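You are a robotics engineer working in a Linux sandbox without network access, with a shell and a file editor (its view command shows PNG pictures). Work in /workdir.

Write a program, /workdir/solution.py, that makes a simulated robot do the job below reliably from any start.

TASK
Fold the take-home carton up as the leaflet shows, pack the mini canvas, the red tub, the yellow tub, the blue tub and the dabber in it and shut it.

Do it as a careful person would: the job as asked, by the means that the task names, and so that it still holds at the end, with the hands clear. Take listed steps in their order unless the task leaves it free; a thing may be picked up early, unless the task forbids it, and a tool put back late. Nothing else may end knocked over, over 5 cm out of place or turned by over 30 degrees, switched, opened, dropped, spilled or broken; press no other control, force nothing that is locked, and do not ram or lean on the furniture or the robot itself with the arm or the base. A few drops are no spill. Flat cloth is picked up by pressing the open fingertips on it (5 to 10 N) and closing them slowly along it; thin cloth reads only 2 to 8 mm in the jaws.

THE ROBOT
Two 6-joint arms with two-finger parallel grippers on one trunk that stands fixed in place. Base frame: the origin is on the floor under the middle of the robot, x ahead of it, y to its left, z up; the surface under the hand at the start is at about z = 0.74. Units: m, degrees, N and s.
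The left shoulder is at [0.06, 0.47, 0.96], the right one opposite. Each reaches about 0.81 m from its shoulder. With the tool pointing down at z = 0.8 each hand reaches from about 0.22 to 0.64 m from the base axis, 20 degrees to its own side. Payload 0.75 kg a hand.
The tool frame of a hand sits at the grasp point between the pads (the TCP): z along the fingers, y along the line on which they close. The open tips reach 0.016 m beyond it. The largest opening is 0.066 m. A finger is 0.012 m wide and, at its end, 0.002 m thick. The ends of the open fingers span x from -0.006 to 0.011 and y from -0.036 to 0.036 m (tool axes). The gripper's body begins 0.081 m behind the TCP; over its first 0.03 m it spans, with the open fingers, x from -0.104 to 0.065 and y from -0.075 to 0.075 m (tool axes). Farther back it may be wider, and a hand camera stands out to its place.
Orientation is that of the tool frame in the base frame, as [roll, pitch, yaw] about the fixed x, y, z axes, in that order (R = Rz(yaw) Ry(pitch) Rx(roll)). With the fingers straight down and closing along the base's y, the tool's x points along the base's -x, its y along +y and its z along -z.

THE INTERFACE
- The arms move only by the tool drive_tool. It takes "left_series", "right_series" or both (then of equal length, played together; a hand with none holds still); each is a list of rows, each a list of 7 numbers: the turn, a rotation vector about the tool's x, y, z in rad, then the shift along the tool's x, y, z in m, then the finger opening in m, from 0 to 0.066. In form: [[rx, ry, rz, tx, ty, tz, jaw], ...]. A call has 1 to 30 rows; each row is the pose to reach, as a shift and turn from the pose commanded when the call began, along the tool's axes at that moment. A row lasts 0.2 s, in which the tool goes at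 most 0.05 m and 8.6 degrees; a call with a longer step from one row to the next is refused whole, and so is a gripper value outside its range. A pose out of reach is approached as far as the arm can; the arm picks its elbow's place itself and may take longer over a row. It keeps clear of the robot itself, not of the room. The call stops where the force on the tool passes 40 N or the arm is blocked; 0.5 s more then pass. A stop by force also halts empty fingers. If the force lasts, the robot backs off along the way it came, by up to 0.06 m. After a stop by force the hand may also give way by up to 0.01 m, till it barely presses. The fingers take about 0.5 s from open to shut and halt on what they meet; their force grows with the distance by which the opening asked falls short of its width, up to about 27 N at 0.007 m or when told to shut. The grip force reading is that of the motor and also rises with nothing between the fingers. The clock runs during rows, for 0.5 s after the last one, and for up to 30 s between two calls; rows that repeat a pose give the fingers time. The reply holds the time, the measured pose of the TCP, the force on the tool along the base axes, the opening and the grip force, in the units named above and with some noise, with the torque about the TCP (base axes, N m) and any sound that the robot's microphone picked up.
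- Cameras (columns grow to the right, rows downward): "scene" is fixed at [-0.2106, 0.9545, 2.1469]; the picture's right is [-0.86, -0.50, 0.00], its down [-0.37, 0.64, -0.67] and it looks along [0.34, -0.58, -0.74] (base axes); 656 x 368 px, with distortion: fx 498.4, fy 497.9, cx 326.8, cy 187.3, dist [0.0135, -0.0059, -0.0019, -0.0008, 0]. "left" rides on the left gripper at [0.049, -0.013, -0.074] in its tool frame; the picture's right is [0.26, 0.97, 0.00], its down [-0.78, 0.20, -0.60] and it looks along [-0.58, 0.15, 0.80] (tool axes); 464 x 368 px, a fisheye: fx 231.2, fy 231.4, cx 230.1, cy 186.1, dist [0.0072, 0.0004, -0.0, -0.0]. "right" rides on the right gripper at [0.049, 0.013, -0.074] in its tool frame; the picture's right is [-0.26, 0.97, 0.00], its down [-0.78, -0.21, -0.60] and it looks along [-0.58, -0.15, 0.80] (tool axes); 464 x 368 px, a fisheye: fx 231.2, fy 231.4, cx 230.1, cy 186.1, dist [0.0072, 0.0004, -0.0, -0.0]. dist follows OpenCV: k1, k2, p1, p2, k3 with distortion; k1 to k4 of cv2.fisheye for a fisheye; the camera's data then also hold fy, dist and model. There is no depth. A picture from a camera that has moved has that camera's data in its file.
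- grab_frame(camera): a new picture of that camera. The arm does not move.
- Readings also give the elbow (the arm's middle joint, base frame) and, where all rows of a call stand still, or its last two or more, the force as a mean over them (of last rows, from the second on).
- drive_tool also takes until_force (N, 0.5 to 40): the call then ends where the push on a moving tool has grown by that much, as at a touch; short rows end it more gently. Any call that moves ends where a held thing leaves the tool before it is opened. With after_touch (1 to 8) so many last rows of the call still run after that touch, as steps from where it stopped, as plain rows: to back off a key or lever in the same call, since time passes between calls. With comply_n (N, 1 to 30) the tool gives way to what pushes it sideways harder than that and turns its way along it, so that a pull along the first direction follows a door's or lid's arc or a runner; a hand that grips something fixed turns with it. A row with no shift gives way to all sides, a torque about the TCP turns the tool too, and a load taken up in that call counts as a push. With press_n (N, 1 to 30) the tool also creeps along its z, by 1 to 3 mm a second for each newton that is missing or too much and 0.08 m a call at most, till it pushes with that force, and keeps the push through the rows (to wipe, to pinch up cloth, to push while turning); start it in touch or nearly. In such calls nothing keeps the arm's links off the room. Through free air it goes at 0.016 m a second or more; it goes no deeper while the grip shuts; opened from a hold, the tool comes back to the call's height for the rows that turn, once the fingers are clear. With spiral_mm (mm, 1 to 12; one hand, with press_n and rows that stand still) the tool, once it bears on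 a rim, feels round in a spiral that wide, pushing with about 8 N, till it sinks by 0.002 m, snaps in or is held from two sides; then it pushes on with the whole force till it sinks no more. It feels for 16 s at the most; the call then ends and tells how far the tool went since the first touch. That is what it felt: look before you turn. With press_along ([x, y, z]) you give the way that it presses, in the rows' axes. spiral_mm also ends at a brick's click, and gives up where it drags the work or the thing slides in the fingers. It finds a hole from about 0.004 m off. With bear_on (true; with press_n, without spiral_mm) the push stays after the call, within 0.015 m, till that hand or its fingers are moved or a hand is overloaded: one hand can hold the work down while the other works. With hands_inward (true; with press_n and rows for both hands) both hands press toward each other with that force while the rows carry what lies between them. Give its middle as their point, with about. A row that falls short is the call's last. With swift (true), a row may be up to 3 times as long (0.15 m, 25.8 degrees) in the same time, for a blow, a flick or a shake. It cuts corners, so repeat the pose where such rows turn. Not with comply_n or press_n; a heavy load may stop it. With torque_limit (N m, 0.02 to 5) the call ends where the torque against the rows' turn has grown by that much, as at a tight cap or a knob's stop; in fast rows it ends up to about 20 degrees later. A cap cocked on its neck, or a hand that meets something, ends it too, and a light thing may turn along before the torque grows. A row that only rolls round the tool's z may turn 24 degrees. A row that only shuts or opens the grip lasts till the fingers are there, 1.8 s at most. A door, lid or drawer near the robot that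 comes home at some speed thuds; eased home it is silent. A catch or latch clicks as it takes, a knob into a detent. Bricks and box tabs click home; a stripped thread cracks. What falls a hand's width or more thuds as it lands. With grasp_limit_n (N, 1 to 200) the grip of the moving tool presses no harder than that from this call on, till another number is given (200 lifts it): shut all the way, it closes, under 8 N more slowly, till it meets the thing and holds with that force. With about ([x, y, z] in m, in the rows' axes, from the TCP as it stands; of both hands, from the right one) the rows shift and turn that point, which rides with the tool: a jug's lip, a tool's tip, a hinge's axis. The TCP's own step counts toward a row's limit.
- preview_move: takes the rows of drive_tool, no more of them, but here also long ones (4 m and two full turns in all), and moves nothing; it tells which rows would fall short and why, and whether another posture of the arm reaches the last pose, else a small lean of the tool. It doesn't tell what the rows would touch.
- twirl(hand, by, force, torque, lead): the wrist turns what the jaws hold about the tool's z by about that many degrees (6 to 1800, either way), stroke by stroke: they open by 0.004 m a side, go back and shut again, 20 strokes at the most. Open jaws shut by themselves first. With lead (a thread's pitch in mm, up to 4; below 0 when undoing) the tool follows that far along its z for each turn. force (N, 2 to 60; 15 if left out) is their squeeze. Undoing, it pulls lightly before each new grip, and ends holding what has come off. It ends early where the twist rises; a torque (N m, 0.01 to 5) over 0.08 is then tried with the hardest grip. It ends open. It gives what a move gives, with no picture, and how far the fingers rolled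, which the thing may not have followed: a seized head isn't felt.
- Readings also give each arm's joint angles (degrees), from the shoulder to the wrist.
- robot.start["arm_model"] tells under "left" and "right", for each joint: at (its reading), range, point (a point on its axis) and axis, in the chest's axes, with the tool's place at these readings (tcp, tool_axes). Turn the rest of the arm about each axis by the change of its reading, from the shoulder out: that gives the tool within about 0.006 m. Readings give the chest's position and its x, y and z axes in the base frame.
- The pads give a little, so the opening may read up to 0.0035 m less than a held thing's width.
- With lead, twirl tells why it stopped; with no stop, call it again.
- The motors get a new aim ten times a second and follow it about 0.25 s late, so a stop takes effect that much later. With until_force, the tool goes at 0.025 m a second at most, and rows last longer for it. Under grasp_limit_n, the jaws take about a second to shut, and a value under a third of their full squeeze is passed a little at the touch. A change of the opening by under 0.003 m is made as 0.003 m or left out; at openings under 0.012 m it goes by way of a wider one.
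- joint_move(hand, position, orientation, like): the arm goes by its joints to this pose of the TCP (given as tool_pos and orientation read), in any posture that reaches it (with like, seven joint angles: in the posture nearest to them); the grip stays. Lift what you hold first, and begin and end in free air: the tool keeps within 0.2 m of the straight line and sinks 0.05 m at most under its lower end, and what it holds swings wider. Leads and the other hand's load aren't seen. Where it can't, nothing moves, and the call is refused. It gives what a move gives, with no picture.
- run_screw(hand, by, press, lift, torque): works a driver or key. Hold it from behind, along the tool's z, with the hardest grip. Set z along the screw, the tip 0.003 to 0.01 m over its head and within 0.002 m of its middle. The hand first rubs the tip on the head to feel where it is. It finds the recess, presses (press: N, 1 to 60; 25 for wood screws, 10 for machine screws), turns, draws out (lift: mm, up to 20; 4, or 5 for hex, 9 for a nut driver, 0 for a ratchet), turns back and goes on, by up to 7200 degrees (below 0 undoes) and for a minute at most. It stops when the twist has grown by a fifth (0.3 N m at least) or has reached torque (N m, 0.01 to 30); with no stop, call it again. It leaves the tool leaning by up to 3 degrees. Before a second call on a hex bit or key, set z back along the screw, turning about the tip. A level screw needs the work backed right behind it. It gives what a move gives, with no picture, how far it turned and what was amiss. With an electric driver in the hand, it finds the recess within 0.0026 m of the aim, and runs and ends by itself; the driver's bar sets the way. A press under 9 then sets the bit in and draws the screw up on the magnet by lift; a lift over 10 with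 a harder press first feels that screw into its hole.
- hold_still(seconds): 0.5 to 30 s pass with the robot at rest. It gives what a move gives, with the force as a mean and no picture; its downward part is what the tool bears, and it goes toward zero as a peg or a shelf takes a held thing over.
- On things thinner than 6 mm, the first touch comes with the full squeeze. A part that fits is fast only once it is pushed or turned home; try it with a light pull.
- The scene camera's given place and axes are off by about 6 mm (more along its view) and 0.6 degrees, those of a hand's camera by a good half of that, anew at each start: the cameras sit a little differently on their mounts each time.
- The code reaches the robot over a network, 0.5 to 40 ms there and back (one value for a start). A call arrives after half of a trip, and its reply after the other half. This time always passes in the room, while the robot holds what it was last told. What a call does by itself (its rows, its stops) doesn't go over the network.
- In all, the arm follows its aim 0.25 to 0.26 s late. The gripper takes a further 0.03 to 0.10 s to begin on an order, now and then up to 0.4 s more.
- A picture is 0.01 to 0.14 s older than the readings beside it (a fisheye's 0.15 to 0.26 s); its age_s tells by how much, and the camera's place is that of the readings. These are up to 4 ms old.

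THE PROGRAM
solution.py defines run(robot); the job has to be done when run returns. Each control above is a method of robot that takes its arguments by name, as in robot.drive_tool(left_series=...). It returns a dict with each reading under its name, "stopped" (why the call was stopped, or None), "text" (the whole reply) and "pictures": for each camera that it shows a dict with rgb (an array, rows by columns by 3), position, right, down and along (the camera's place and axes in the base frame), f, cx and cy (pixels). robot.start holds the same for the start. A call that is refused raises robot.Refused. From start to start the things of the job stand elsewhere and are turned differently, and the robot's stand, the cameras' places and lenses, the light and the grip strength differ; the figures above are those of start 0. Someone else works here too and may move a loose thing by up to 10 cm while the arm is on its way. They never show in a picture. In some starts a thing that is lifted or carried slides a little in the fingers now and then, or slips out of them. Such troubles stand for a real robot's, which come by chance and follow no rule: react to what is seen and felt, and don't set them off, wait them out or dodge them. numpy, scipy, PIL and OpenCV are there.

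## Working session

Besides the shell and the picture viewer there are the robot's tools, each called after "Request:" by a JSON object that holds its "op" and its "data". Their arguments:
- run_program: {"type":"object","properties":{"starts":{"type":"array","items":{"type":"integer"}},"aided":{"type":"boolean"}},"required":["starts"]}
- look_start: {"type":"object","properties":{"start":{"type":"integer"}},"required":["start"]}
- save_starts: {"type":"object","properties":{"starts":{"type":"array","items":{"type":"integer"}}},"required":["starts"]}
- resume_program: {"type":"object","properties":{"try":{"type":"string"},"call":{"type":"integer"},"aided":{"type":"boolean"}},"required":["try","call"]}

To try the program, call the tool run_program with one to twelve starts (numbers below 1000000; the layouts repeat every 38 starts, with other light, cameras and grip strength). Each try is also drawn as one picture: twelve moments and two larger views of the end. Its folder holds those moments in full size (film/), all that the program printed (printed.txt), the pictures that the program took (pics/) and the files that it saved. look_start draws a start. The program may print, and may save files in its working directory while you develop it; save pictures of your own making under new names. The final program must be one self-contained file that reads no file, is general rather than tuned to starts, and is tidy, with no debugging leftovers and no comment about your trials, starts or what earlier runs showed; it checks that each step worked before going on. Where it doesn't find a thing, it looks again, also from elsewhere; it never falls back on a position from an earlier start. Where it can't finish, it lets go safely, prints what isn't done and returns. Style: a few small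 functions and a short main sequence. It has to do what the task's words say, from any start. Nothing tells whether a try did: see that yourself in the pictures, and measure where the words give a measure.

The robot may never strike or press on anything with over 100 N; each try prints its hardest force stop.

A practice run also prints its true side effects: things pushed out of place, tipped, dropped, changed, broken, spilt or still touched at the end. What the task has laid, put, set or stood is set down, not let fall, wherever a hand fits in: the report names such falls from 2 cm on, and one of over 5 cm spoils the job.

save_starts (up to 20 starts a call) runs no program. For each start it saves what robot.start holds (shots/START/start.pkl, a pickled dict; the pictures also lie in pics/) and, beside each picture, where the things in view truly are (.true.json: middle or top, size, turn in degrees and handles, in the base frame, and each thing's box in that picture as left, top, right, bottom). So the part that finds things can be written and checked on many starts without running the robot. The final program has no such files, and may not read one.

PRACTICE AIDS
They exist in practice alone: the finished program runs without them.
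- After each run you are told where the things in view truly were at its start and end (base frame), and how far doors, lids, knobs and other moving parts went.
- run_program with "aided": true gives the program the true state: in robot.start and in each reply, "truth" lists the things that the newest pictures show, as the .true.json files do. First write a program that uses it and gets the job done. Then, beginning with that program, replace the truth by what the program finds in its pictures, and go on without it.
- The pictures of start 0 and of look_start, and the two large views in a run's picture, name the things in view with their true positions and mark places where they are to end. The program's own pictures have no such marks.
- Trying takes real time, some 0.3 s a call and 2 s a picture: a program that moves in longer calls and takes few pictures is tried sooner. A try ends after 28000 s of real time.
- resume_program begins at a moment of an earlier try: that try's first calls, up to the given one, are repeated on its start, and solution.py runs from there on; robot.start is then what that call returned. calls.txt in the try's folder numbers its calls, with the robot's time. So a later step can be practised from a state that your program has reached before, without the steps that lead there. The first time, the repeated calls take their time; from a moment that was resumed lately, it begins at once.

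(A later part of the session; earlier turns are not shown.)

```bash
cd /workdir && ls && ls dev sim scratch | head -100 && cat b.sh r.sh && wc -l dev/*.py && cat dev/g3.py
```

```text
__pycache__
b.sh
dev
pics
r.sh
runs
scratch
shots
sim
solution.py
start0
dev:
act1.py
act2.py
act3.py
cam0.py
core0.py
e1.py
e2.py
e3.py
e4.py
e5.py
e6.py
e7.py
e8.py
e9.py
f1.py
f2.py
f3.py
f4.py
f5.py
f6.py
f7.py
f8.py
g1.py
g2.py
g3.py
geo1.py
kin0.py
lab0.py
lab1.py
model0.py
p1.py
p2.py
p3.py
p4.py
rig1.py
track0.py

scratch:
a.png
armfit.py
armfit2.py
b.png
bundle.py
edge.py
fing.py
fing2.py
flatfit.py
geo.py
l.png
lib.py
lv.py
m.png
meanblank.npy
r.png
rect.py
t.py
top.py
v.py
w.py
zoom.py

sim:
go.py
sim.py
#!/bin/bash
cd /workdir/dev; cat geo1.py cam0.py model0.py kin0.py track0.py rig1.py lab1.py "$@" > ../solution.py; echo 'OPT={}' >> ../solution.py; python3 -m py_compile ../solution.py
#!/bin/bash
# r.sh try call files...
T=$1; N=$2; shift 2; /workdir/b.sh "$@"
python3 - <<PY
import pickle,glob
S=pickle.load(open(sorted(glob.glob('/workdir/runs/$T*'))[-1]+'/states.pkl','rb'))
open('/workdir/solution.py','a').write('\nRESUME=($N,%r)\n'%S[$N])
PY
   169 dev/act1.py
   219 dev/act2.py
   213 dev/act3.py
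    32 dev/cam0.py
    66 dev/core0.py
    24 dev/e1.py
    21 dev/e2.py
    15 dev/e3.py
    23 dev/e4.py
    18 dev/e5.py
    26 dev/e6.py
    21 dev/e7.py
    26 dev/e8.py
    24 dev/e9.py
     9 dev/f1.py
     2 dev/f2.py
     5 dev/f3.py
     6 dev/f4.py
     6 dev/f5.py
     4 dev/f6.py
    35 dev/f7.py
     4 dev/f8.py
    29 dev/g1.py
    54 dev/g2.py
    22 dev/g3.py
    20 dev/geo1.py
    25 dev/kin0.py
   127 dev/lab0.py
    87 dev/lab1.py
    50 dev/model0.py
    43 dev/p1.py
    36 dev/p2.py
    36 dev/p3.py
    58 dev/p4.py
   143 dev/rig1.py
   141 dev/track0.py
  1839 total
def main(g):
    k=round(g.robot.start['left_tool_pos'][0]*1e4)%8; g.swing(PARK); print('k',k)
    rng=np.random.default_rng(k); V=list(itertools.product((2.5,6),(-4,-18,-35),(0,25),(3,12))); rng.shuffle(V)
    hd=Holder(g,'right','wingL',86,[165]); h='left'; name='flap'; length=SPAN['flap']; a=g.arm[h]
    for F,tilt,lean,N in V[:8]:
        st=Stance(g,h,name,0,lean,tilt,1).locate(); gap=62 if tilt>-10 else 30
        def at(angle, inward=0., down=0., back=0., lift=0.):
            x, z = rim(length, angle)
            return st.row(1, x + back, z + lift, gap, 0, np.array([-inward, 0, -down]))
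        st.approach(at(0,back=5,lift=5),10); angle=st.look('low')
        if g.truth[name]['now']>2.5: break
        st.enter(at(0,back=4,lift=4))
        hd.work([at(0,0,1,3),at(0,0,1,-1),at(0,F+3,1),at(0,F+3,1)]); hd.work([at(0,F,N),at(0,F,N)]); g.snap(h,'touch')
        def tipz():
            T=inv(st.frame)@g.tool(h); p=apply(T,[[x,gap/2000*st.side,.016] for x in(-.0012,.0086)])*1000; return p[p[:,2].argmin()]
        p0=tipz(); out=f'F{F} tilt{tilt} lean{lean} N{N} at {p0.round(1)} Fz{a.force[2]:.0f} grip{a.grip:.1f}:'
        for ang in (5,9,9,14,20):
            hd.work([at(ang,F)]); g.snap(h,'up'); p=tipz(); now=g.truth[name]['now']
            out+=f' [{p[2]-p0[2]:.1f} {length*sind(now):.1f} g{a.grip:.1f}]'
            if p[0]<length-9: break
        print('RESULT',out)
        hd.work([at(10,0,0,8,6)])
```

```bash
cd /workdir && cat dev/act3.py
```

```text
BULK = np.array([(0, y, -92, 23) for y in (-56, -28, 0, 28, 56)] + [(-76, 0, -120, 33), (-35, 0, -120, 33), (42, -10, -88, 24), (42, 10, -88, 24), (0, 0, -160, 36), (0, 0, -200, 40)]) / 1000
CREASE_STIFFNESS = 3.5
PARK = {h: pose(aim(-Z, Y), [0.33, 0.33 * k, 0.93]) for h, k in (('left', 1), ('right', -1))}
STILL = np.zeros(3)
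SPAN = dict(side=48.5, front=48.2, top=6.8, inner=44.6, back=48., lid=183.2, wing=40.6, flap=38.7)

def other(h): return HANDS[h == 'left']
def raised(T, mm): return pose(T[:3, :3], T[:3, 3] + Z * mm / 1000)
def rest_after(angle): return 0.6 * (angle - 14)
def moment(angle, rest=0.): return CREASE_STIFFNESS * max(0, angle - max(rest, rest_after(angle)))

def reach_of(rig, name):
    """The length in mm and the slope of the line from a crease to the free edge that it carries."""
    angles = rig.belief.angles(); chain = ['front', 'top', 'inner']
    chain = chain[chain.index(name):] if name in chain else [name]
    end = sum(SPAN[n.rstrip('LR')] * np.exp(1j * np.radians(a)) for n, a in zip(chain, np.cumsum([angles[n] for n in chain])))
    return abs(end), np.angle(end, deg=True)

def comfort(h, T):
    """How many degrees the arm has left to its nearest limit at this pose."""
    q = solve(h, T)[0]
    return min(70 - q[1], (q[2] - 25) / 2, q[4] - 12, 126 - q[4], (175 - abs(q[3])) / 2, (175 - abs(q[5])) / 2)

def room(T, panels, beside=()):
    """The least distance in mm from the gripper's body to the table, the robot's stand, the carton and the other gripper."""
    c = apply(T, BULK[:, :3]); gaps = [c[:, 2] - TABLE_Z, np.hypot(np.clip(c[:, 0] - 0.175, 0, 1), np.clip(c[:, 2] - 0.825, 0, 1))]
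    for F, (m, k) in zip(panels, HULLS):
        p = apply(inv(F), c); gaps.append(np.hypot(np.clip((p[:, :2] @ m.T - k).max(1), 0, None), p[:, 2]))
    gaps += [(np.linalg.norm(c[:, None] - apply(B, BULK[:, :3]), axis=2) - BULK[:, 3]).min(1) for B in beside]
    return 1000 * (np.min(gaps, 0) - BULK[:, 3]).min()

class Stance:
    """A hand astride a crease. Places are in mm: x outward from the crease, y along it, z up from the parent panel."""
    def __init__(s, rig, hand, name, along, lean, tilt, side):
        s.rig, s.hand, s.name, s.along, s.lean, s.tilt, s.side = rig, hand, name, along, lean, tilt, side
    def locate(s, panels=None):
        parent, point, axis, _ = PANELS[s.name]; out = np.cross(Z, axis)
        F = (s.rig.belief.frames() if panels is None else panels)[NAMES.index(parent)]
        s.frame = F @ pose(np.column_stack([out, np.cross(Z, out), Z]), point + abs(axis) * s.along / 1000 + Z * CARD / 2)
        return s
    def axes(s, tilt=0.): return rot(Y, -s.tilt - tilt) @ rot(X, s.lean) @ aim(-Z, s.side * X)
    def row(s, finger, x, z, gap, tilt=0., push=STILL, y=0., jaw=None):
        """Puts the inner (-1) or outer (1) fingertip at a place; tilt leans the wrist inward."""
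        R = s.axes(tilt); corner = TIP + [-0.0049 * np.clip(R[2, 0] * 12, -1, 1), finger * s.side * gap / 2000, 0]
        return s.frame @ pose(R, np.array([x, y, z]) / 1000 - R @ corner), max(0, gap if jaw is None else jaw) / 1000, s.frame[:3, :3] @ push
    def bulge(s, finger, toward, depth, tilt=0.):
        """How far the finger's last stretch stands out from its tip in a direction."""
        R = s.axes(tilt); foot = 3.7 - 4.9 * np.clip(R[2, 0] * 12, -1, 1)
        hull = [(x - foot, finger * s.side * y, -d) for d in (0, depth) for x in (-1.2 - .346 * d, 8.6 + .209 * d) for y in (.092 * d, 2.2 + .406 * d)]
        return (hull @ R.T @ toward).max()
    def look(s, tag=''):
        s.rig.see(s.hand, tag); s.locate(); return reach_of(s.rig, s.name)[1]
    def approach(s, row, height=40):
        s.rig.travel({s.hand: raised(row[0], height)}, {s.hand: row[1]})
    def enter(s, row):
        s.rig.drive({s.hand: [row]}); s.rig.settle({s.hand: row[0]}, 0.002, 1)

def choose(rig, name, path, hands, alongs, tilts=(0,), leans=(-30, -18, -8, 8, 18, 30), beside=(), cost=0.12):
    """The stance in which this path leaves the arm the most play; earlier tilts are preferred."""
    panels = rig.belief.frames(); best = -np.inf, None
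    for hand, along, tilt, lean, side in itertools.product(hands, alongs, tilts, leans, (1, -1)):
        stance = Stance(rig, hand, name, along, lean, tilt, side).locate(panels); rows = path(stance)
        poses = [rows[k][0] for k in np.unique(np.linspace(0, len(rows) - 1, 6).round().astype(int))]
        price = cost * abs(lean) + 2 * tilts.index(tilt) + abs(solve(hand, poses[0])[0] - rig.arm[hand].q).max() / 100
        score = min(15, *(comfort(hand, T) for T in poses)) - price
        if score > best[0]: score = min(score, *(room(T, panels, beside) / 2 - price for T in poses))
        if score > best[0]: best = score, stance
    st = best[1]; print(f' stance {name} {st.hand} along {st.along} lean {st.lean} tilt {st.tilt} side {st.side} score {best[0]:.1f}') #dev
    return best[1]

def rim(length, angle):
    """The outer corner of a flap's free edge."""
    return np.array([length * cosd(angle) + 1.4 * sind(angle), length * sind(angle) - 1.4 - 1.4 * cosd(angle)])

class Holder:
    """One hand's fingertips, pressing the carton down on the table."""
    def __init__(s, rig, hand, name, inside, alongs, beside=(), leans=(-42, -30, 30, 42)):
        s.rig, s.hand, s.inside, s.force = rig, hand, inside, 8.
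        s.stance = choose(rig, name, lambda st: [st.row(1, -inside, 0, 0)], [hand], alongs, (0, 15, -15), leans, beside, 0.05)
        s.stance.approach(s.row(), 70); s.stance.look('hold')
        rig.drive({hand: [s.row(35), s.row(8), s.row(0, 3), s.row(0, s.force)]}, grasp_limit_n=200)
        s.force += np.clip(23 - rig.arm[hand].force[2], -6, 8)
    def row(s, height=0., force=0., push=STILL): return s.stance.row(1, -s.inside, height, 0)[:2] + (-force * Z - 0.7 * push * [1, 1, 0],)
    def poses(s): return [s.row()[0]]
    def lift(s): s.rig.drive({s.hand: [s.row(0, 3), s.row(10), s.row(70)]})
    def work(s, rows, every=99, tag='', **options):
        """Drives the other hand under load, a few rows at a time, and braces the carton against it."""
        hand = other(s.hand); arm = s.rig.arm[hand]
        every = min(every, OPT.get('every', 99)) #dev
        for k in range(0, len(rows), every):
            if k: arm.catch_up(0.7, 3)
            ok = s.rig.drive({hand: rows[k:k + every], s.hand: [s.row(0, s.force, r[2]) for r in rows[k:k + every]]}, **options)
            if OPT.get('log'): s.rig.snap(hand); s.rig.state(tag, hand, s.hand) #dev
            if not ok: break
        arm.trim[:] = 0
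        return ok

def lay_path(st, length, start, top, overlap=11, gap=45):
    """The outer finger takes a raised flap by its edge, over the top and down."""
    def at(angle, load=1., back=0.):
        tilt = -st.tilt * np.clip((angle - 60) / 40, 0, 1)
        if angle < 90:
            x, edge = rim(length, angle); z = max(edge - overlap, -1.3); x += (edge - z) * np.tan(np.radians(st.tilt + tilt - 5))
        else: x, z = rim(length - overlap, angle)
        across = load * moment(angle, start) / np.interp(angle, [70, 100], [length, length - overlap])
        down = load * np.interp(angle, [25, 60, 90, 130, 160], [4, 2, 0.5, 1, 0])
        return st.row(1, x + back, z, gap, tilt, np.array([-across * sind(angle) - down * cosd(angle), 0, across * cosd(angle) - down * sind(angle)]))
    return [at(start, 0, 8), at(start)] + [at(a) for a in np.linspace(start, top, int((top - start) / 10) + 2)]

def scoop_path(st, length, start, push=8., top=50, gap=56, tilt=-7, jaw=None):
    """The outer finger pushes on the flap's cut edge and takes it up by friction."""
    floor = rim(length, start)[1] + 2.8
    def at(angle, inward=0., down=0., back=0., lift=0., jaw=None):
        x, z = rim(length, angle)
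        return st.row(1, x + back - floor * .25, z - floor + lift, gap, tilt - st.tilt, np.array([-inward, 0, -down]), jaw=jaw)
    return ([at(start, back=7, lift=5)], [at(start, 0, 3, 6), at(start, push, 3), at(start, push, 2, jaw=jaw)],
            [at(start + (top - start) * t, push, jaw=jaw) for t in np.linspace(0, 1, 10)[1:] ** 1.3], [at(top * .7, 2), at(rest_after(top), back=10)])

def scoop(rig, st, holder, length):
    angle = reach_of(rig, st.name)[1]
    for k in range(4):
        if angle > 13: break
        push, limit = (3.5, 200) if st.name == 'top' else VARIANTS[rig.variant % len(VARIANTS)]; rig.variant += 1; print('  scoop', st.name, push, limit) #dev
        st.enter(scoop_path(st, length, angle)[0][0]); angle = st.look('low')
        first, touch, up, back = scoop_path(st, length, angle, push, jaw=0 if limit < 100 else None); st.enter(first[0])
        holder.work(touch, tag='touch', grasp_limit_n=limit) and holder.work(up, 3 if OPT.get('fine') else 99, tag='up')
        holder.work(back, tag='back', grasp_limit_n=200); angle = st.look('scooped')
    return angle

def lay(rig, name, holder, alongs, top):
    """Folds a flap right over, so that it springs back to about upright."""
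    length, angle = reach_of(rig, name); path = lambda s: lay_path(s, length, max(angle, 15), top)
    st = choose(rig, name, lambda s: scoop_path(s, length, 0)[0] + path(s), [other(holder.hand)], alongs, (-20, -10, 0), beside=holder.poses())
    st.approach(scoop_path(st, length, angle)[0][0]); st.look('lay'); angle = scoop(rig, st, holder, length)
    if angle < 10: return angle
    st.enter(path(st)[0])
    holder.work(path(st)[1:], 5, 'lay')
    holder.work([st.row(1, -15, length * .7, 45, -st.tilt), st.row(1, 0, length + 20, 45, -st.tilt)])
    angle = st.look('laid')
    rig.state('laid', st.hand) #dev
    return angle

def ear_path(st, end, wall, start, height=24):
    """The inner finger walks an ear round its crease, then the jaws press it flat on the side wall."""
    up, out, on = np.array([cosd(wall), 0, sind(wall)]), np.array([sind(wall), 0, -cosd(wall)]), end * Y
    def at(angle, load=1., gap=None, lift=0.):
        radius = np.interp(angle, [0, 70, 130], [47, 39, 37]); face = cosd(angle) * out + sind(angle) * on
        p = (height + lift) * up + radius * (cosd(angle) * on - sind(angle) * out) + face * (1.4 + st.bulge(-1, -face, 44 - height))
        force = -load * moment(angle, start) / radius * (face if angle < 95 else on * 1.3)
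        return st.row(-1, p[0], p[2] - 1.4, gap or min(66, 4 - p @ out + np.interp(angle, [70, 110], [15, 0])), push=force, y=p[1])
    p = height * up - 5 * out; shut = st.row(-1, p[0], p[2] - 1.4, 7, y=-31 * end, jaw=0)
    around = [at(a) for a in np.linspace(start, 135, int((135 - start) / 13) + 2)]
    return [at(start - 14, 0, 12)] + around, [shut, shut], [at(135, .7), at(110, .3), at(80, 0), at(75, 0, lift=40)]

def fold_ear(rig, name, holder):
    side = 'side' + name[-1]; along = 93.3 * (1 if name[0] == 'b' else -1); end = np.sign(along) * (1 if name[-1] == 'R' else -1)
    path = lambda s: ear_path(s, end, rig.belief.angles()[side], rig.belief.angles()[name])
    st = choose(rig, side, lambda s: sum(path(s)[:2], []), [other(holder.hand)], [along], (-15, -8, 0), beside=holder.poses())
    st.approach(path(st)[0][0]); st.look('ear'); around, pinch, back = path(st); st.enter(around[0])
    holder.work(around[1:], 6, name) and holder.work(pinch, tag='pinch', grasp_limit_n=14)
    holder.work(back, tag='back'); st.look('eared')
    rig.state('eared', st.hand) #dev
    return rig.belief.angles()[name]

def hoist_path(st, start, top=66):
    """The outer finger lifts the front wall by the elbow of its curled lip, and lets it spring back."""
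    def at(angle, load=1., back=0.):
        along = np.array([cosd(angle), 0, sind(angle)]); p = 50 * along + back * X
        return st.row(1, p[0], max(p[2] - 3, -1.3), 66, -32, load * (np.cross(along, Y) * moment(angle, start) / 48 - 2 * along))
    rest = rest_after(top)
    return [at(start, 0, 10), at(start)] + [at(a) for a in np.linspace(start, top, 7)] + [at((top + rest) / 2, .4), at(rest, 0, 12)]

def roll_path(st, start):
    """The outer finger pushes the front wall upright and stays behind it while the inner one rolls the lip down inside."""
    def lift(angle, load=1., back=0.):
        along = np.array([cosd(angle), 0, sind(angle)]); across = np.cross(along, Y)
        p = 48 * along - 1.4 * across - 15 * (along if angle > 45 else unit([1, 0, 1]))
        return st.row(1, p[0] + back, p[2] - 1.4, 66, -40, load * across * moment(angle, start) / np.interp(angle, [40, 50], [48, 33]))
    def roll(angle):
        radius, tilt = np.interp(angle, [90, 170], [33, 25]), np.interp(angle, [60, 80, 170], [-40, -31, 0])
        x, z = -6.8 - radius * sind(angle), 48 + radius * cosd(angle)
        return st.row(-1, x, z, (2 - x) / cosd(tilt), tilt, np.array([np.interp(angle, [90, 170], [-4, -8]), 0, np.interp(angle, [70, 140], [0, -6])]))
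    shut = st.row(-1, -8, 23, 9.5, push=-9 * X, jaw=0)
    return ([lift(start, 0, 10)] + [lift(a) for a in np.linspace(start, 90, 7)], [roll(a) for a in (60, 80, 95, 110, 125, 140, 155, 170)],
            [shut, shut], [st.row(-1, -18, 25, 30), st.row(-1, -18, 75, 30)])

def roll_front(rig, holder):
    slope = lambda: rig.belief.angles()['front']
    st = choose(rig, 'front', lambda s: hoist_path(s, 0) + sum(roll_path(s, 30), []), [other(holder.hand)], [0], leans=(-18, -8, 0, 8), beside=holder.poses())
    st.approach(hoist_path(st, slope())[0]); st.look('front'); rows = hoist_path(st, slope()); st.enter(rows[0])
    holder.work(rows[1:], tag='hoist'); st.look('hoisted')
    up, over, pinch, back = roll_path(st, slope())
    holder.work(up, tag='up') and holder.work(over, 4, 'over') and holder.work(pinch, tag='pinch', grasp_limit_n=16)
    holder.work(back, tag='back'); st.look('rolled')
    rig.state('rolled', st.hand) #dev

def lid_point(back, lid, along, off):
    """In the back crease's stance: a place along the lid, off its outer face."""
    p = 48 * np.exp(1j * np.radians(back)) + (along - 1j * (off + 1.4)) * np.exp(1j * np.radians(back + lid)); return p.real, p.imag - 1.4

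def lift_lid(rig, holder, top=48):
    """Takes the flap and lifts the lid off the table, far enough to leave room for a finger."""
    def path(st):
        flap = rig.belief.angles()['flap']
        def at(back, gap, jaw=None, clear=0):
            x, z = lid_point(back, back * .15, 183.2 + (18 + clear) * cosd(flap), -1.4 - (18 + clear) * sind(flap))
            tilt = flap - 90 - 15 + back * .75
            return st.row(1, x + gap / 2 * cosd(tilt), z + gap / 2 * sind(tilt), gap, tilt, jaw=jaw)
        return [at(0, 30)], [at(0, 2, 0)] * 2 + [at(b, 2, 0) for b in [*np.linspace(0, top, 8)[1:], top * .75, top * .5, top * .3]] + [at(top * .3, 30), at(top * .3, 30, clear=40)]
    st = choose(rig, 'back', lambda s: sum(path(s), []), [other(holder.hand)], [-45, -20], leans=(-18, -8, 0, 8, 18), beside=holder.poses())
    st.approach(path(st)[0][0]); st.look('lid'); first, rows = path(st); st.enter(first[0])
    holder.work(rows, tag='lift', grasp_limit_n=8); st.look('lifted')
    rig.state('lifted', st.hand) #dev
```

```bash
cd /workdir && cat dev/geo1.py dev/cam0.py dev/model0.py dev/kin0.py dev/rig1.py
```

```text
import itertools
import time
import cv2
import numpy as np
from scipy.spatial import ConvexHull
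from scipy.spatial.transform import Rotation as Rot

HANDS = ('left', 'right')
def unit(v):
    v = np.asarray(v, float); return v / np.linalg.norm(v)
def rot(axis, deg): return cv2.Rodrigues(unit(axis) * np.radians(deg))[0]
def pose(R, p):
    T = np.eye(4); T[:3, :3] = R; T[:3, 3] = p; return T
def inv(T): return pose(T[:3, :3].T, -T[:3, :3].T @ T[:3, 3])
def apply(T, p): return np.asarray(p) @ T[:3, :3].T + T[:3, 3]
def aim(z, y):
    z = unit(z); y = unit(np.asarray(y, float) - z * np.dot(y, z)); return np.column_stack([np.cross(y, z), y, z])
def turn_between(A, B): return Rot.from_matrix(B[:3, :3] @ A[:3, :3].T).as_rotvec()
def sind(a): return np.sin(np.radians(a))
def cosd(a): return np.cos(np.radians(a))
class Cam:
    """A picture with its lens and its place (camera to base)."""
    def __init__(s, pic):
        s.rgb = pic['rgb']; s.fish = pic.get('model') == 'fisheye'
        s.f = np.array([pic['f'], pic.get('fy', pic['f'])]); s.c = np.array([pic['cx'], pic['cy']])
        s.k = np.zeros(5); d = np.asarray(pic.get('dist', []), float); s.k[:len(d)] = d
        R = np.column_stack([pic['right'], pic['down'], pic['along']])
        s.T = pose(Rot.from_matrix(R).as_matrix(), pic['position'])
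    def lens(s, q):
        q = np.asarray(q, float); k = s.k
        if s.fish:
            r = np.hypot(q[..., 0], q[..., 1]) + 1e-12; t = np.arctan2(r, q[..., 2]); t2 = t * t
            xy = q[..., :2] * (t * (1 + t2 * (k[0] + t2 * (k[1] + t2 * (k[2] + t2 * k[3])))) / r)[..., None]
        else:
            z = np.maximum(q[..., 2], 1e-3); x, y = q[..., 0] / z, q[..., 1] / z; r2 = np.minimum(x * x + y * y, 3)
            g = 1 + r2 * (k[0] + r2 * (k[1] + r2 * k[4]))
            xy = np.stack([x * g + 2 * k[2] * x * y + k[3] * (r2 + 2 * x * x), y * g + k[2] * (r2 + 2 * y * y) + 2 * k[3] * x * y], -1)
        return xy * s.f + s.c
    def project(s, p, T=None):
        return s.lens(apply(inv(s.T if T is None else T), p))
    def ray(s, uv):
        xy = (np.asarray(uv, float) - s.c) / s.f; g = xy.copy()
        for _ in range(8):
            if s.fish:
                t = np.linalg.norm(g, axis=-1, keepdims=True) + 1e-12
                q = np.concatenate([g / t * np.sin(t), np.cos(t)], -1)
            else: q = np.concatenate([g, np.ones_like(g[..., :1])], -1)
            g = g + xy - (s.lens(q) - s.c) / s.f
        return q / np.linalg.norm(q, axis=-1, keepdims=True)
    def on_plane(s, uv, z, T=None):
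        T = s.T if T is None else T; d = s.ray(uv) @ T[:3, :3].T
        return T[:3, 3] + d * ((z - T[2, 3]) / d[..., 2])[..., None]
from scipy import ndimage
from scipy.spatial import ConvexHull
TABLE_Z = 0.74
CARD = 0.0028
def _mirror(half): return half + [(-u, v) for u, v in half[::-1]]
def _blank():
    """name: (parent, point on the crease, crease axis, outline), in mm on the flat blank."""
    P = {'base': (None, (0, 0), (1, 0), _mirror([(91.5, -96.5), (91.5, 96.5)])),
         'front': ('base', (0, -96.5), (-1, 0), _mirror([(93.6, -144.7), (93.6, -96.5)])),
         'top': ('front', (0, -144.7), (-1, 0), _mirror([(89.7, -151.5), (90, -144.7)])),
         'inner': ('top', (0, -151.5), (-1, 0), _mirror([(32.5, -196.1), (35, -199), (66, -199), (68.5, -196.1), (86.6, -196.1), (89.7, -151.5)])),
         'back': ('base', (0, 96.5), (1, 0), _mirror([(92, 96.5), (92, 144.5)])),
         'lid': ('back', (0, 144.5), (1, 0), _mirror([(86.7, 144.5), (86.7, 327.7)])),
         'flap': ('lid', (0, 327.7), (1, 0), _mirror([(81.5, 327.7), (69.5, 366.4)]))}
    for n, s in (('L', -1), ('R', 1)):
        f = lambda pts: [(s * u, v) for u, v in pts][::s]
        P['side' + n] = ('base', (s * 91.5, 0), (0, -s), f([(91.5, -93.3), (140, -93.3), (140, 93.3), (91.5, 93.3)]))
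        P['fear' + n] = ('side' + n, (0, -93.3), (-1, 0), f([(95.3, -152), (128, -152), (138.1, -133), (138.1, -93.3), (95.3, -93.3)]))
        P['bear' + n] = ('side' + n, (0, 93.3), (1, 0), f([(95.3, 93.3), (138.1, 93.3), (138.1, 128), (128, 147.1), (95.3, 147.1)]))
        P['wing' + n] = ('lid', (s * 86.7, 0), (0, -s), f([(86.7, 149.2), (97, 152.4), (107, 160.6), (117, 173.6), (127.3, 193), (127.3, 304.5), (86.7, 320.2)]))
    return {n: (p, np.array([*h, 0]) / 1000 + [0, 0, CARD / 2], np.array([*a, 0.]), np.array(o) / 1000) for n, (p, h, a, o) in P.items()}
PANELS = _blank()
SLOTS = [np.array([(s * 33, -92.1), (s * 69.5, -92.1), (s * 69.5, -87.3), (s * 33, -87.3)][::s]) / 1000 for s in (-1, 1)]

def fold(angles):
    """Each panel's place in the carton's frame at these crease angles."""
    F = {'base': np.eye(4)}
    for n, (parent, h, axis, _) in PANELS.items():
        if parent:
            R = rot(axis, angles.get(n, 0.)); F[n] = F[parent] @ pose(R, h - R @ h)
    return F

def inside(poly, q):
    a, b = poly, np.roll(poly, -1, 0); x, y = q[:, :1], q[:, 1:2]
    cross = ((a[:, 1] > y) != (b[:, 1] > y)) & (x < (b[:, 0] - a[:, 0]) * (y - a[:, 1]) / (b[:, 1] - a[:, 1] + 1e-12) + a[:, 0])
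    return cross.sum(1) % 2 == 1

def rim_points(step=0.004):
    """Points on the blank's cut outline: panel, place, outward normal."""
    out = []
    for n, (_, _, _, o) in PANELS.items():
        for a, b in zip(o, np.roll(o, -1, 0)):
            L = np.linalg.norm(b - a); d = (b - a) / L; k = int(L / step)
            for t in (np.arange(k) + .5) / max(k, 1):
                out.append((n, a + (b - a) * t, np.array([d[1], -d[0]])))
    names, p, nrm = (np.array(x) for x in zip(*out))
    gap = np.ones(len(p))
    for off in (0.006, 0.001):
        for _, _, _, o in PANELS.values(): gap[inside(o, p + off * nrm)] = off
    return names, p, nrm, gap
SHOULDER = {'left': np.array([0.06, 0.47, 0.96]), 'right': np.array([0.06, -0.47, 0.96])}
UPPER, KINK, FORE, HAND = np.hypot(0.3, 0.06), np.degrees(np.arctan(0.2)), 0.3, 0.1997
X, Y, Z = np.eye(3)
TOOL = np.array([[0, 0, 1], [0, 1, 0], [-1, 0, 0.]])
def joints_of(h, reading):
    q = np.delete(np.array(reading[h + '_joint angles'], float), 2)
    return q * ([-1, 1, 1, -1, 1, -1] if h == 'left' else 1)
def chain(h, q):
    """Tool pose, and each joint's point and axis."""
    R0 = rot(Z, q[0]); s = SHOULDER[h]
    e = s + R0 @ rot(Y, q[1] + KINK) @ Z * UPPER
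    R2 = R0 @ rot(Y, q[1] + q[2] - 90); w = e + R2[:, 0] * FORE
    R3 = R2 @ rot(X, q[3]); R5 = R3 @ rot(Y, q[4]) @ rot(X, q[5])
    return pose(R5 @ TOOL, w + R5[:, 0] * HAND), np.array([s, s, e, w, w, w]), np.array([Z, R0[:, 1], R0[:, 1], R2[:, 0], R3[:, 1], R5[:, 0]])
def solve(h, T, like=None):
    d = T[:3, 3] - HAND * T[:3, 2] - SHOULDER[h]; L = np.linalg.norm(d)
    q0 = np.degrees(np.arctan2(d[1], d[0]))
    bend = np.degrees(np.arccos(np.clip((L * L - UPPER ** 2 - FORE ** 2) / (2 * UPPER * FORE), -1, 1)))
    lean = np.degrees(np.arctan2(np.hypot(d[0], d[1]), d[2]) - np.arctan2(FORE * np.sin(np.radians(bend)), UPPER + FORE * np.cos(np.radians(bend))))
    q1, q2 = lean - KINK, bend + KINK
    M = (rot(Z, q0) @ rot(Y, q1 + q2 - 90)).T @ T[:3, :3] @ TOOL.T
    q4 = np.degrees(np.arccos(np.clip(M[0, 0], -1, 1))); q3 = np.degrees(np.arctan2(M[1, 0], -M[2, 0])); q5 = np.degrees(np.arctan2(M[0, 1], M[0, 2]))
    q = np.array([q0, q1, q2, q3, q4, q5])
    if like is not None and like[4] < 0: q[3:] = (q3 + 360) % 360 - 180, -q4, (q5 + 360) % 360 - 180
    return q, L
def finger_outline(gap):
    pts, tan = [], []
    for s in (-1, 1):
        d = np.linspace(2, 50, 20); pts.append(np.c_[-1.18 - .346 * d, s * (gap * 500 + .03 + .092 * d), 16 - d]); tan.append(np.tile([-.346 * s, .092, -s], (20, 1)))
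        k = np.linspace(.2, .8, 6); pts.append(np.c_[-1.18 + 9.75 * k, s * (gap * 500 + .03) + 0 * k, 16 + 0 * k]); tan.append(np.tile([-s, 0, 0], (6, 1)))
        d = np.linspace(2, 35, 20); pts.append(np.c_[8.57 + .209 * d, s * (gap * 500 + 2.2 + .406 * d), 16 - d]); tan.append(np.tile([-.209 * s, -.406, s], (20, 1)))
    return np.vstack(pts) / 1000, np.vstack(tan)
def fit_mount(c, M0, gap):
    p, t3 = finger_outline(gap); x = np.zeros(6); prior = np.array([.0035] * 3 + [.005] * 3)
    M = lambda x: pose(Rot.from_rotvec(x[3:]).as_matrix() @ M0[:3, :3], M0[:3, 3] + x[:3])
    for W in [25, 15, 8, 4, 3, 2]:
        uv = c.project(p, M(x)); t = c.project(p + t3 * 1e-4, M(x)) - uv; t /= np.linalg.norm(t, axis=1)[:, None]; n = -np.c_[t[:, 1], -t[:, 0]]
        g = cv2.GaussianBlur(np.minimum(c.rgb.max(2), 255 if W < 5 else 110).astype(np.float32), (0, 0), 0.7)
        s = np.arange(-W - 1, W + 1.01, .5); q = (uv[:, None] + n[:, None] * s[None, :, None]).astype(np.float32)
        pr = cv2.remap(g, q[..., 0], q[..., 1], cv2.INTER_LINEAR); e0 = np.clip(pr[:, 2:] - pr[:, :-2], 0, None); e = e0 * (pr[:, 1:-1] < 170); s = s[1:-1]
        j = (e * np.exp(-.5 * (s / W) ** 2)).argmax(1); w = (e0 * (abs(np.arange(len(s)) - j[:, None]) <= 3)) ** 2
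        tgt = uv + n * ((w * s).sum(1) / (w.sum(1) + 1e-9))[:, None]; ok = e.max(1) > 5
        f = lambda x: ((c.project(p, M(x)) - tgt) * n).sum(1)
        for _ in range(6):
            r = f(x); J = np.stack([(f(x + 1e-5 * e) - r) / 1e-5 for e in np.eye(6)], 1)
            sg = max(.5, W / 4); w = ok / (1 + (r / sg) ** 2) / sg ** 2
            x = x - np.linalg.solve(J.T @ (J * w[:, None]) + np.diag(prior ** -2), J.T @ (w * r) + x / prior ** 2)
    return M(x)

STIFFNESS = np.radians([58, 175, 150, 60, 37, 10])
FRICTION = np.array([.2, .85, .5, .6, .35, .75])
SAG = np.array([0, -.25, .1, 0, 0, 0])
OPEN = 0.066

def between(A, B, t):
    return turned(A, turn_between(A, B) * t, (B - A)[:3, 3] * t)

class Arm:
    """One arm's readings and commands."""
    def __init__(s, name, reply):
        s.name = name; s.take(reply)
        s.jaw = OPEN; s.restart()
    def take(s, r):
        h = s.name
        s.read = pose(Rot.from_euler('xyz', r[h + '_orientation'], degrees=True).as_matrix(), r[h + '_tool_pos'])
        s.q = joints_of(h, r); s.force = np.array(r[h + '_wrist_force']); s.gap = r[h + '_finger_gap']; s.grip = r[h + '_grasp_force']
    def restart(s):
        s.command = s.goal = s.read; s.aimed = s.q; s.slack = np.zeros(6); s.trim = np.zeros(6); s.push = np.zeros(3)
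    def catch_up(s, share=1., most=2):
        """Adds to the next commands what the arm has fallen short by."""
        J = Belief.arm_jacobian(s.name, s.q)[:, :6] * np.array([.1, .1, .1, 1, 1, 1])[:, None]
        short = np.degrees(np.linalg.solve(J.T @ J + 1e-4 * np.eye(6), J.T @ np.r_[.1 * turn_between(s.read, s.goal), (s.goal - s.read)[:3, 3]]))
        s.trim += np.clip(share * short, -most, most); s.aimed = s.aimed - short
    def order(s, T, push):
        """The pose to command so that the soft arm comes to T while it pushes with this force."""
        q = solve(s.name, T, s.aimed)[0]
        s.slack = np.clip(s.slack + (q - s.aimed) / 0.3, -1, 1); s.aimed = q; s.goal = T; s.push = push
        J = Belief.arm_jacobian(s.name, q)[:, :6]
        e = J @ np.radians(s.slack * FRICTION + SAG + s.trim + J[3:].T @ push / STIFFNESS)
        return turned(T, e[:3], e[3:])

class Rig:
    def __init__(s, robot):
        s.robot = robot; s.arm = {h: Arm(h, robot.start) for h in HANDS}; s.last = robot.start; s.belief = None
        s.mount = {}
        for h, a in s.arm.items():
            cam = Cam(robot.start['pictures'][h]); s.mount[h] = fit_mount(cam, inv(a.read) @ cam.T, a.gap)
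    def take(s, reply):
        s.last = reply
        for h, a in s.arm.items():
            q, F = a.q, a.force; a.take(reply); moved = abs(a.q - q).max(); load = np.linalg.norm(a.force - F) * (moved > 0.15)
            sd = np.radians(abs(a.q - q) * .006 + np.array([.05, .05, .07, .2, .2, .2]) * (min(moved / 3, 1) + load / 15))
            if s.belief: s.belief.loosen(Belief.ARM[h], [*sd, *[min(moved, 30) * 2e-5] * 3])
    def tool(s, h): return s.belief.true_tool(h, s.arm[h].read, s.arm[h].q)
    def wanted(s, h): return s.belief.true_tool(h, s.arm[h].goal, s.arm[h].aimed)
    def as_read(s, h, T, like):
        return s.belief.true_tool(h, T, solve(h, T, like)[0], sign=-1)
    def drive(s, plans, step=0.03, turn=7., **options):
        """plans: for each hand a list of (true pose, opening, push), of equal lengths; passes through them in even rows."""
        knots = {h: [(s.arm[h].goal, s.arm[h].jaw, s.arm[h].push)] + [(s.as_read(h, T, s.arm[h].aimed), j, np.array(f, float)) for T, j, f in P] for h, P in plans.items()}
        rows = {h: [] for h in plans}
        for k in range(len(next(iter(plans.values())))):
            ends = {h: P[k:k + 2] for h, P in knots.items()}
            n = max(max(np.linalg.norm((b[0] - a[0])[:3, 3]) / step, np.degrees(np.linalg.norm(turn_between(a[0], b[0]))) / turn) for a, b in ends.values())
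            n = max(1, int(np.ceil(n)))
            for t in np.arange(1, n + 1) / n:
                for h, (a, b) in ends.items():
                    rows[h].append((s.arm[h].order(between(a[0], b[0], t), a[2] + (b[2] - a[2]) * t), a[1] + (b[1] - a[1]) * t))
        return s.send(rows, **options)
    def send(s, rows, **options):
        limit = 3 if options.get('swift') else 1; even = {h: [] for h in rows}
        for k in range(len(next(iter(rows.values())))):
            ends = {h: (r[k - 1][0] if k else s.arm[h].command, *r[k]) for h, r in rows.items()}
            n = int(max(max(np.linalg.norm((b - a)[:3, 3]) / .049, np.linalg.norm(turn_between(a, b)) / .148) for a, b, _ in ends.values()) / limit) + 1
            for h, (a, b, jaw) in ends.items(): even[h] += [(between(a, b, (i + 1) / n), jaw) for i in range(n)]
        for k in range(0, len(next(iter(even.values()))), 30):
            series = {}
            for h, r in even.items():
                a = s.arm[h]; local = [(inv(a.command) @ T, jaw) for T, jaw in r[k:k + 30]]
                series[h + '_series'] = [[float(v) for v in (*Rot.from_matrix(D[:3, :3]).as_rotvec(), *D[:3, 3], np.clip(jaw, 0, OPEN))] for D, jaw in local]
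                a.command, a.jaw = r[k:k + 30][-1]
            s.take(s.robot.drive_tool(**series, **options))
            if s.last['stopped']:
                for h, a in s.arm.items():
                    if h in rows or np.linalg.norm(a.force) < 12 < np.linalg.norm(a.push): a.restart()
                return False
        return True
    def travel(s, goals, jaws=None, height=0.83):
        """Up, across and down through free air."""
        for h in HANDS:
            near = h not in goals and any(room(s.wanted(h), [], [T]) < 40 for T in goals.values())
            if near and not s.arm[h].push.any(): goals = {**goals, h: PARK[h]}
        def above(T): return raised(T, max(0, height - apply(T, TIP)[2]) * 1000)
        starts = {h: s.wanted(h) for h in goals}
        far = any(np.linalg.norm((T - starts[h])[:2, 3]) > 0.02 or np.linalg.norm(turn_between(T, starts[h])) > 0.6 for h, T in goals.items())
        s.swing(*([{h: above(T) for h, T in starts.items()}, {h: above(T) for h, T in goals.items()}] if far else []), goals, jaws=jaws)
    def go(s, h, T=None, jaw=None, push=(0, 0, 0), **options):
        return s.drive({h: [(s.wanted(h) if T is None else T, s.arm[h].jaw if jaw is None else jaw, push)]}, **options)
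    def swing(s, *stops, jaws=None):
        """Quick moves through free air, turning as the joints would."""
        plans = {h: [] for h in stops[0]}; last = {h: s.wanted(h) for h in plans}
        for k, goals in enumerate(stops):
            ends = {h: (last[h], T, solve(h, last[h])[0], solve(h, T)[0]) for h, T in goals.items()}; last = goals
            n = int(np.ceil(max(max(abs(q1 - q0).max() / 18, np.linalg.norm((B - A)[:3, 3]) / .07, np.linalg.norm(turn_between(A, B)) / .3) for A, B, q0, q1 in ends.values()) - 0.05))
            for h, (A, B, q0, q1) in ends.items():
                s.arm[h].trim[:] = 0; jaw = (jaws or {}).get(h, s.arm[h].jaw) if k or len(stops) == 1 else s.arm[h].jaw
                plans[h] += [(pose((chain(h, q0 + (q1 - q0) * t)[0] if t < 1 else B)[:3, :3], (A + (B - A) * t)[:3, 3]), jaw, (0, 0, 0)) for t in np.arange(1, n + 1) / max(n, 1)]
        return not any(plans.values()) or s.drive(plans, step=.1, turn=22, swift=True)
    def settle(s, goals, within=0.001, tries=2):
        """Brings hands that are in free air exactly to these poses."""
        for _ in range(tries):
            plans = {}
            for h, T in goals.items():
                a = s.arm[h]; now = s.tool(h)
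                if np.linalg.norm(apply(T, TIP) - apply(now, TIP)) < within and np.linalg.norm(turn_between(now, T)) < 15 * within: continue
                a.catch_up(); plans[h] = [(T, a.jaw, a.push)]
            if not plans: return
            s.drive(plans)
    def look(s, h):
        time.sleep(0.25)
        reply = s.robot.grab_frame(camera=h); pic = reply['pictures'][h]; a = s.arm[h]
        if h + '_tool_pos' in reply: s.take(reply)
        share, found = s.belief.update(pic, h, a.read, a.q, s.mount[h])
        if found > 0.5: s.belief.accept()
        return pic, share, found

TIP = np.array([0.0037, 0, 0.016])
def tip(side=0, gap=0.): return TIP + [0, side * gap / 2, 0]
```

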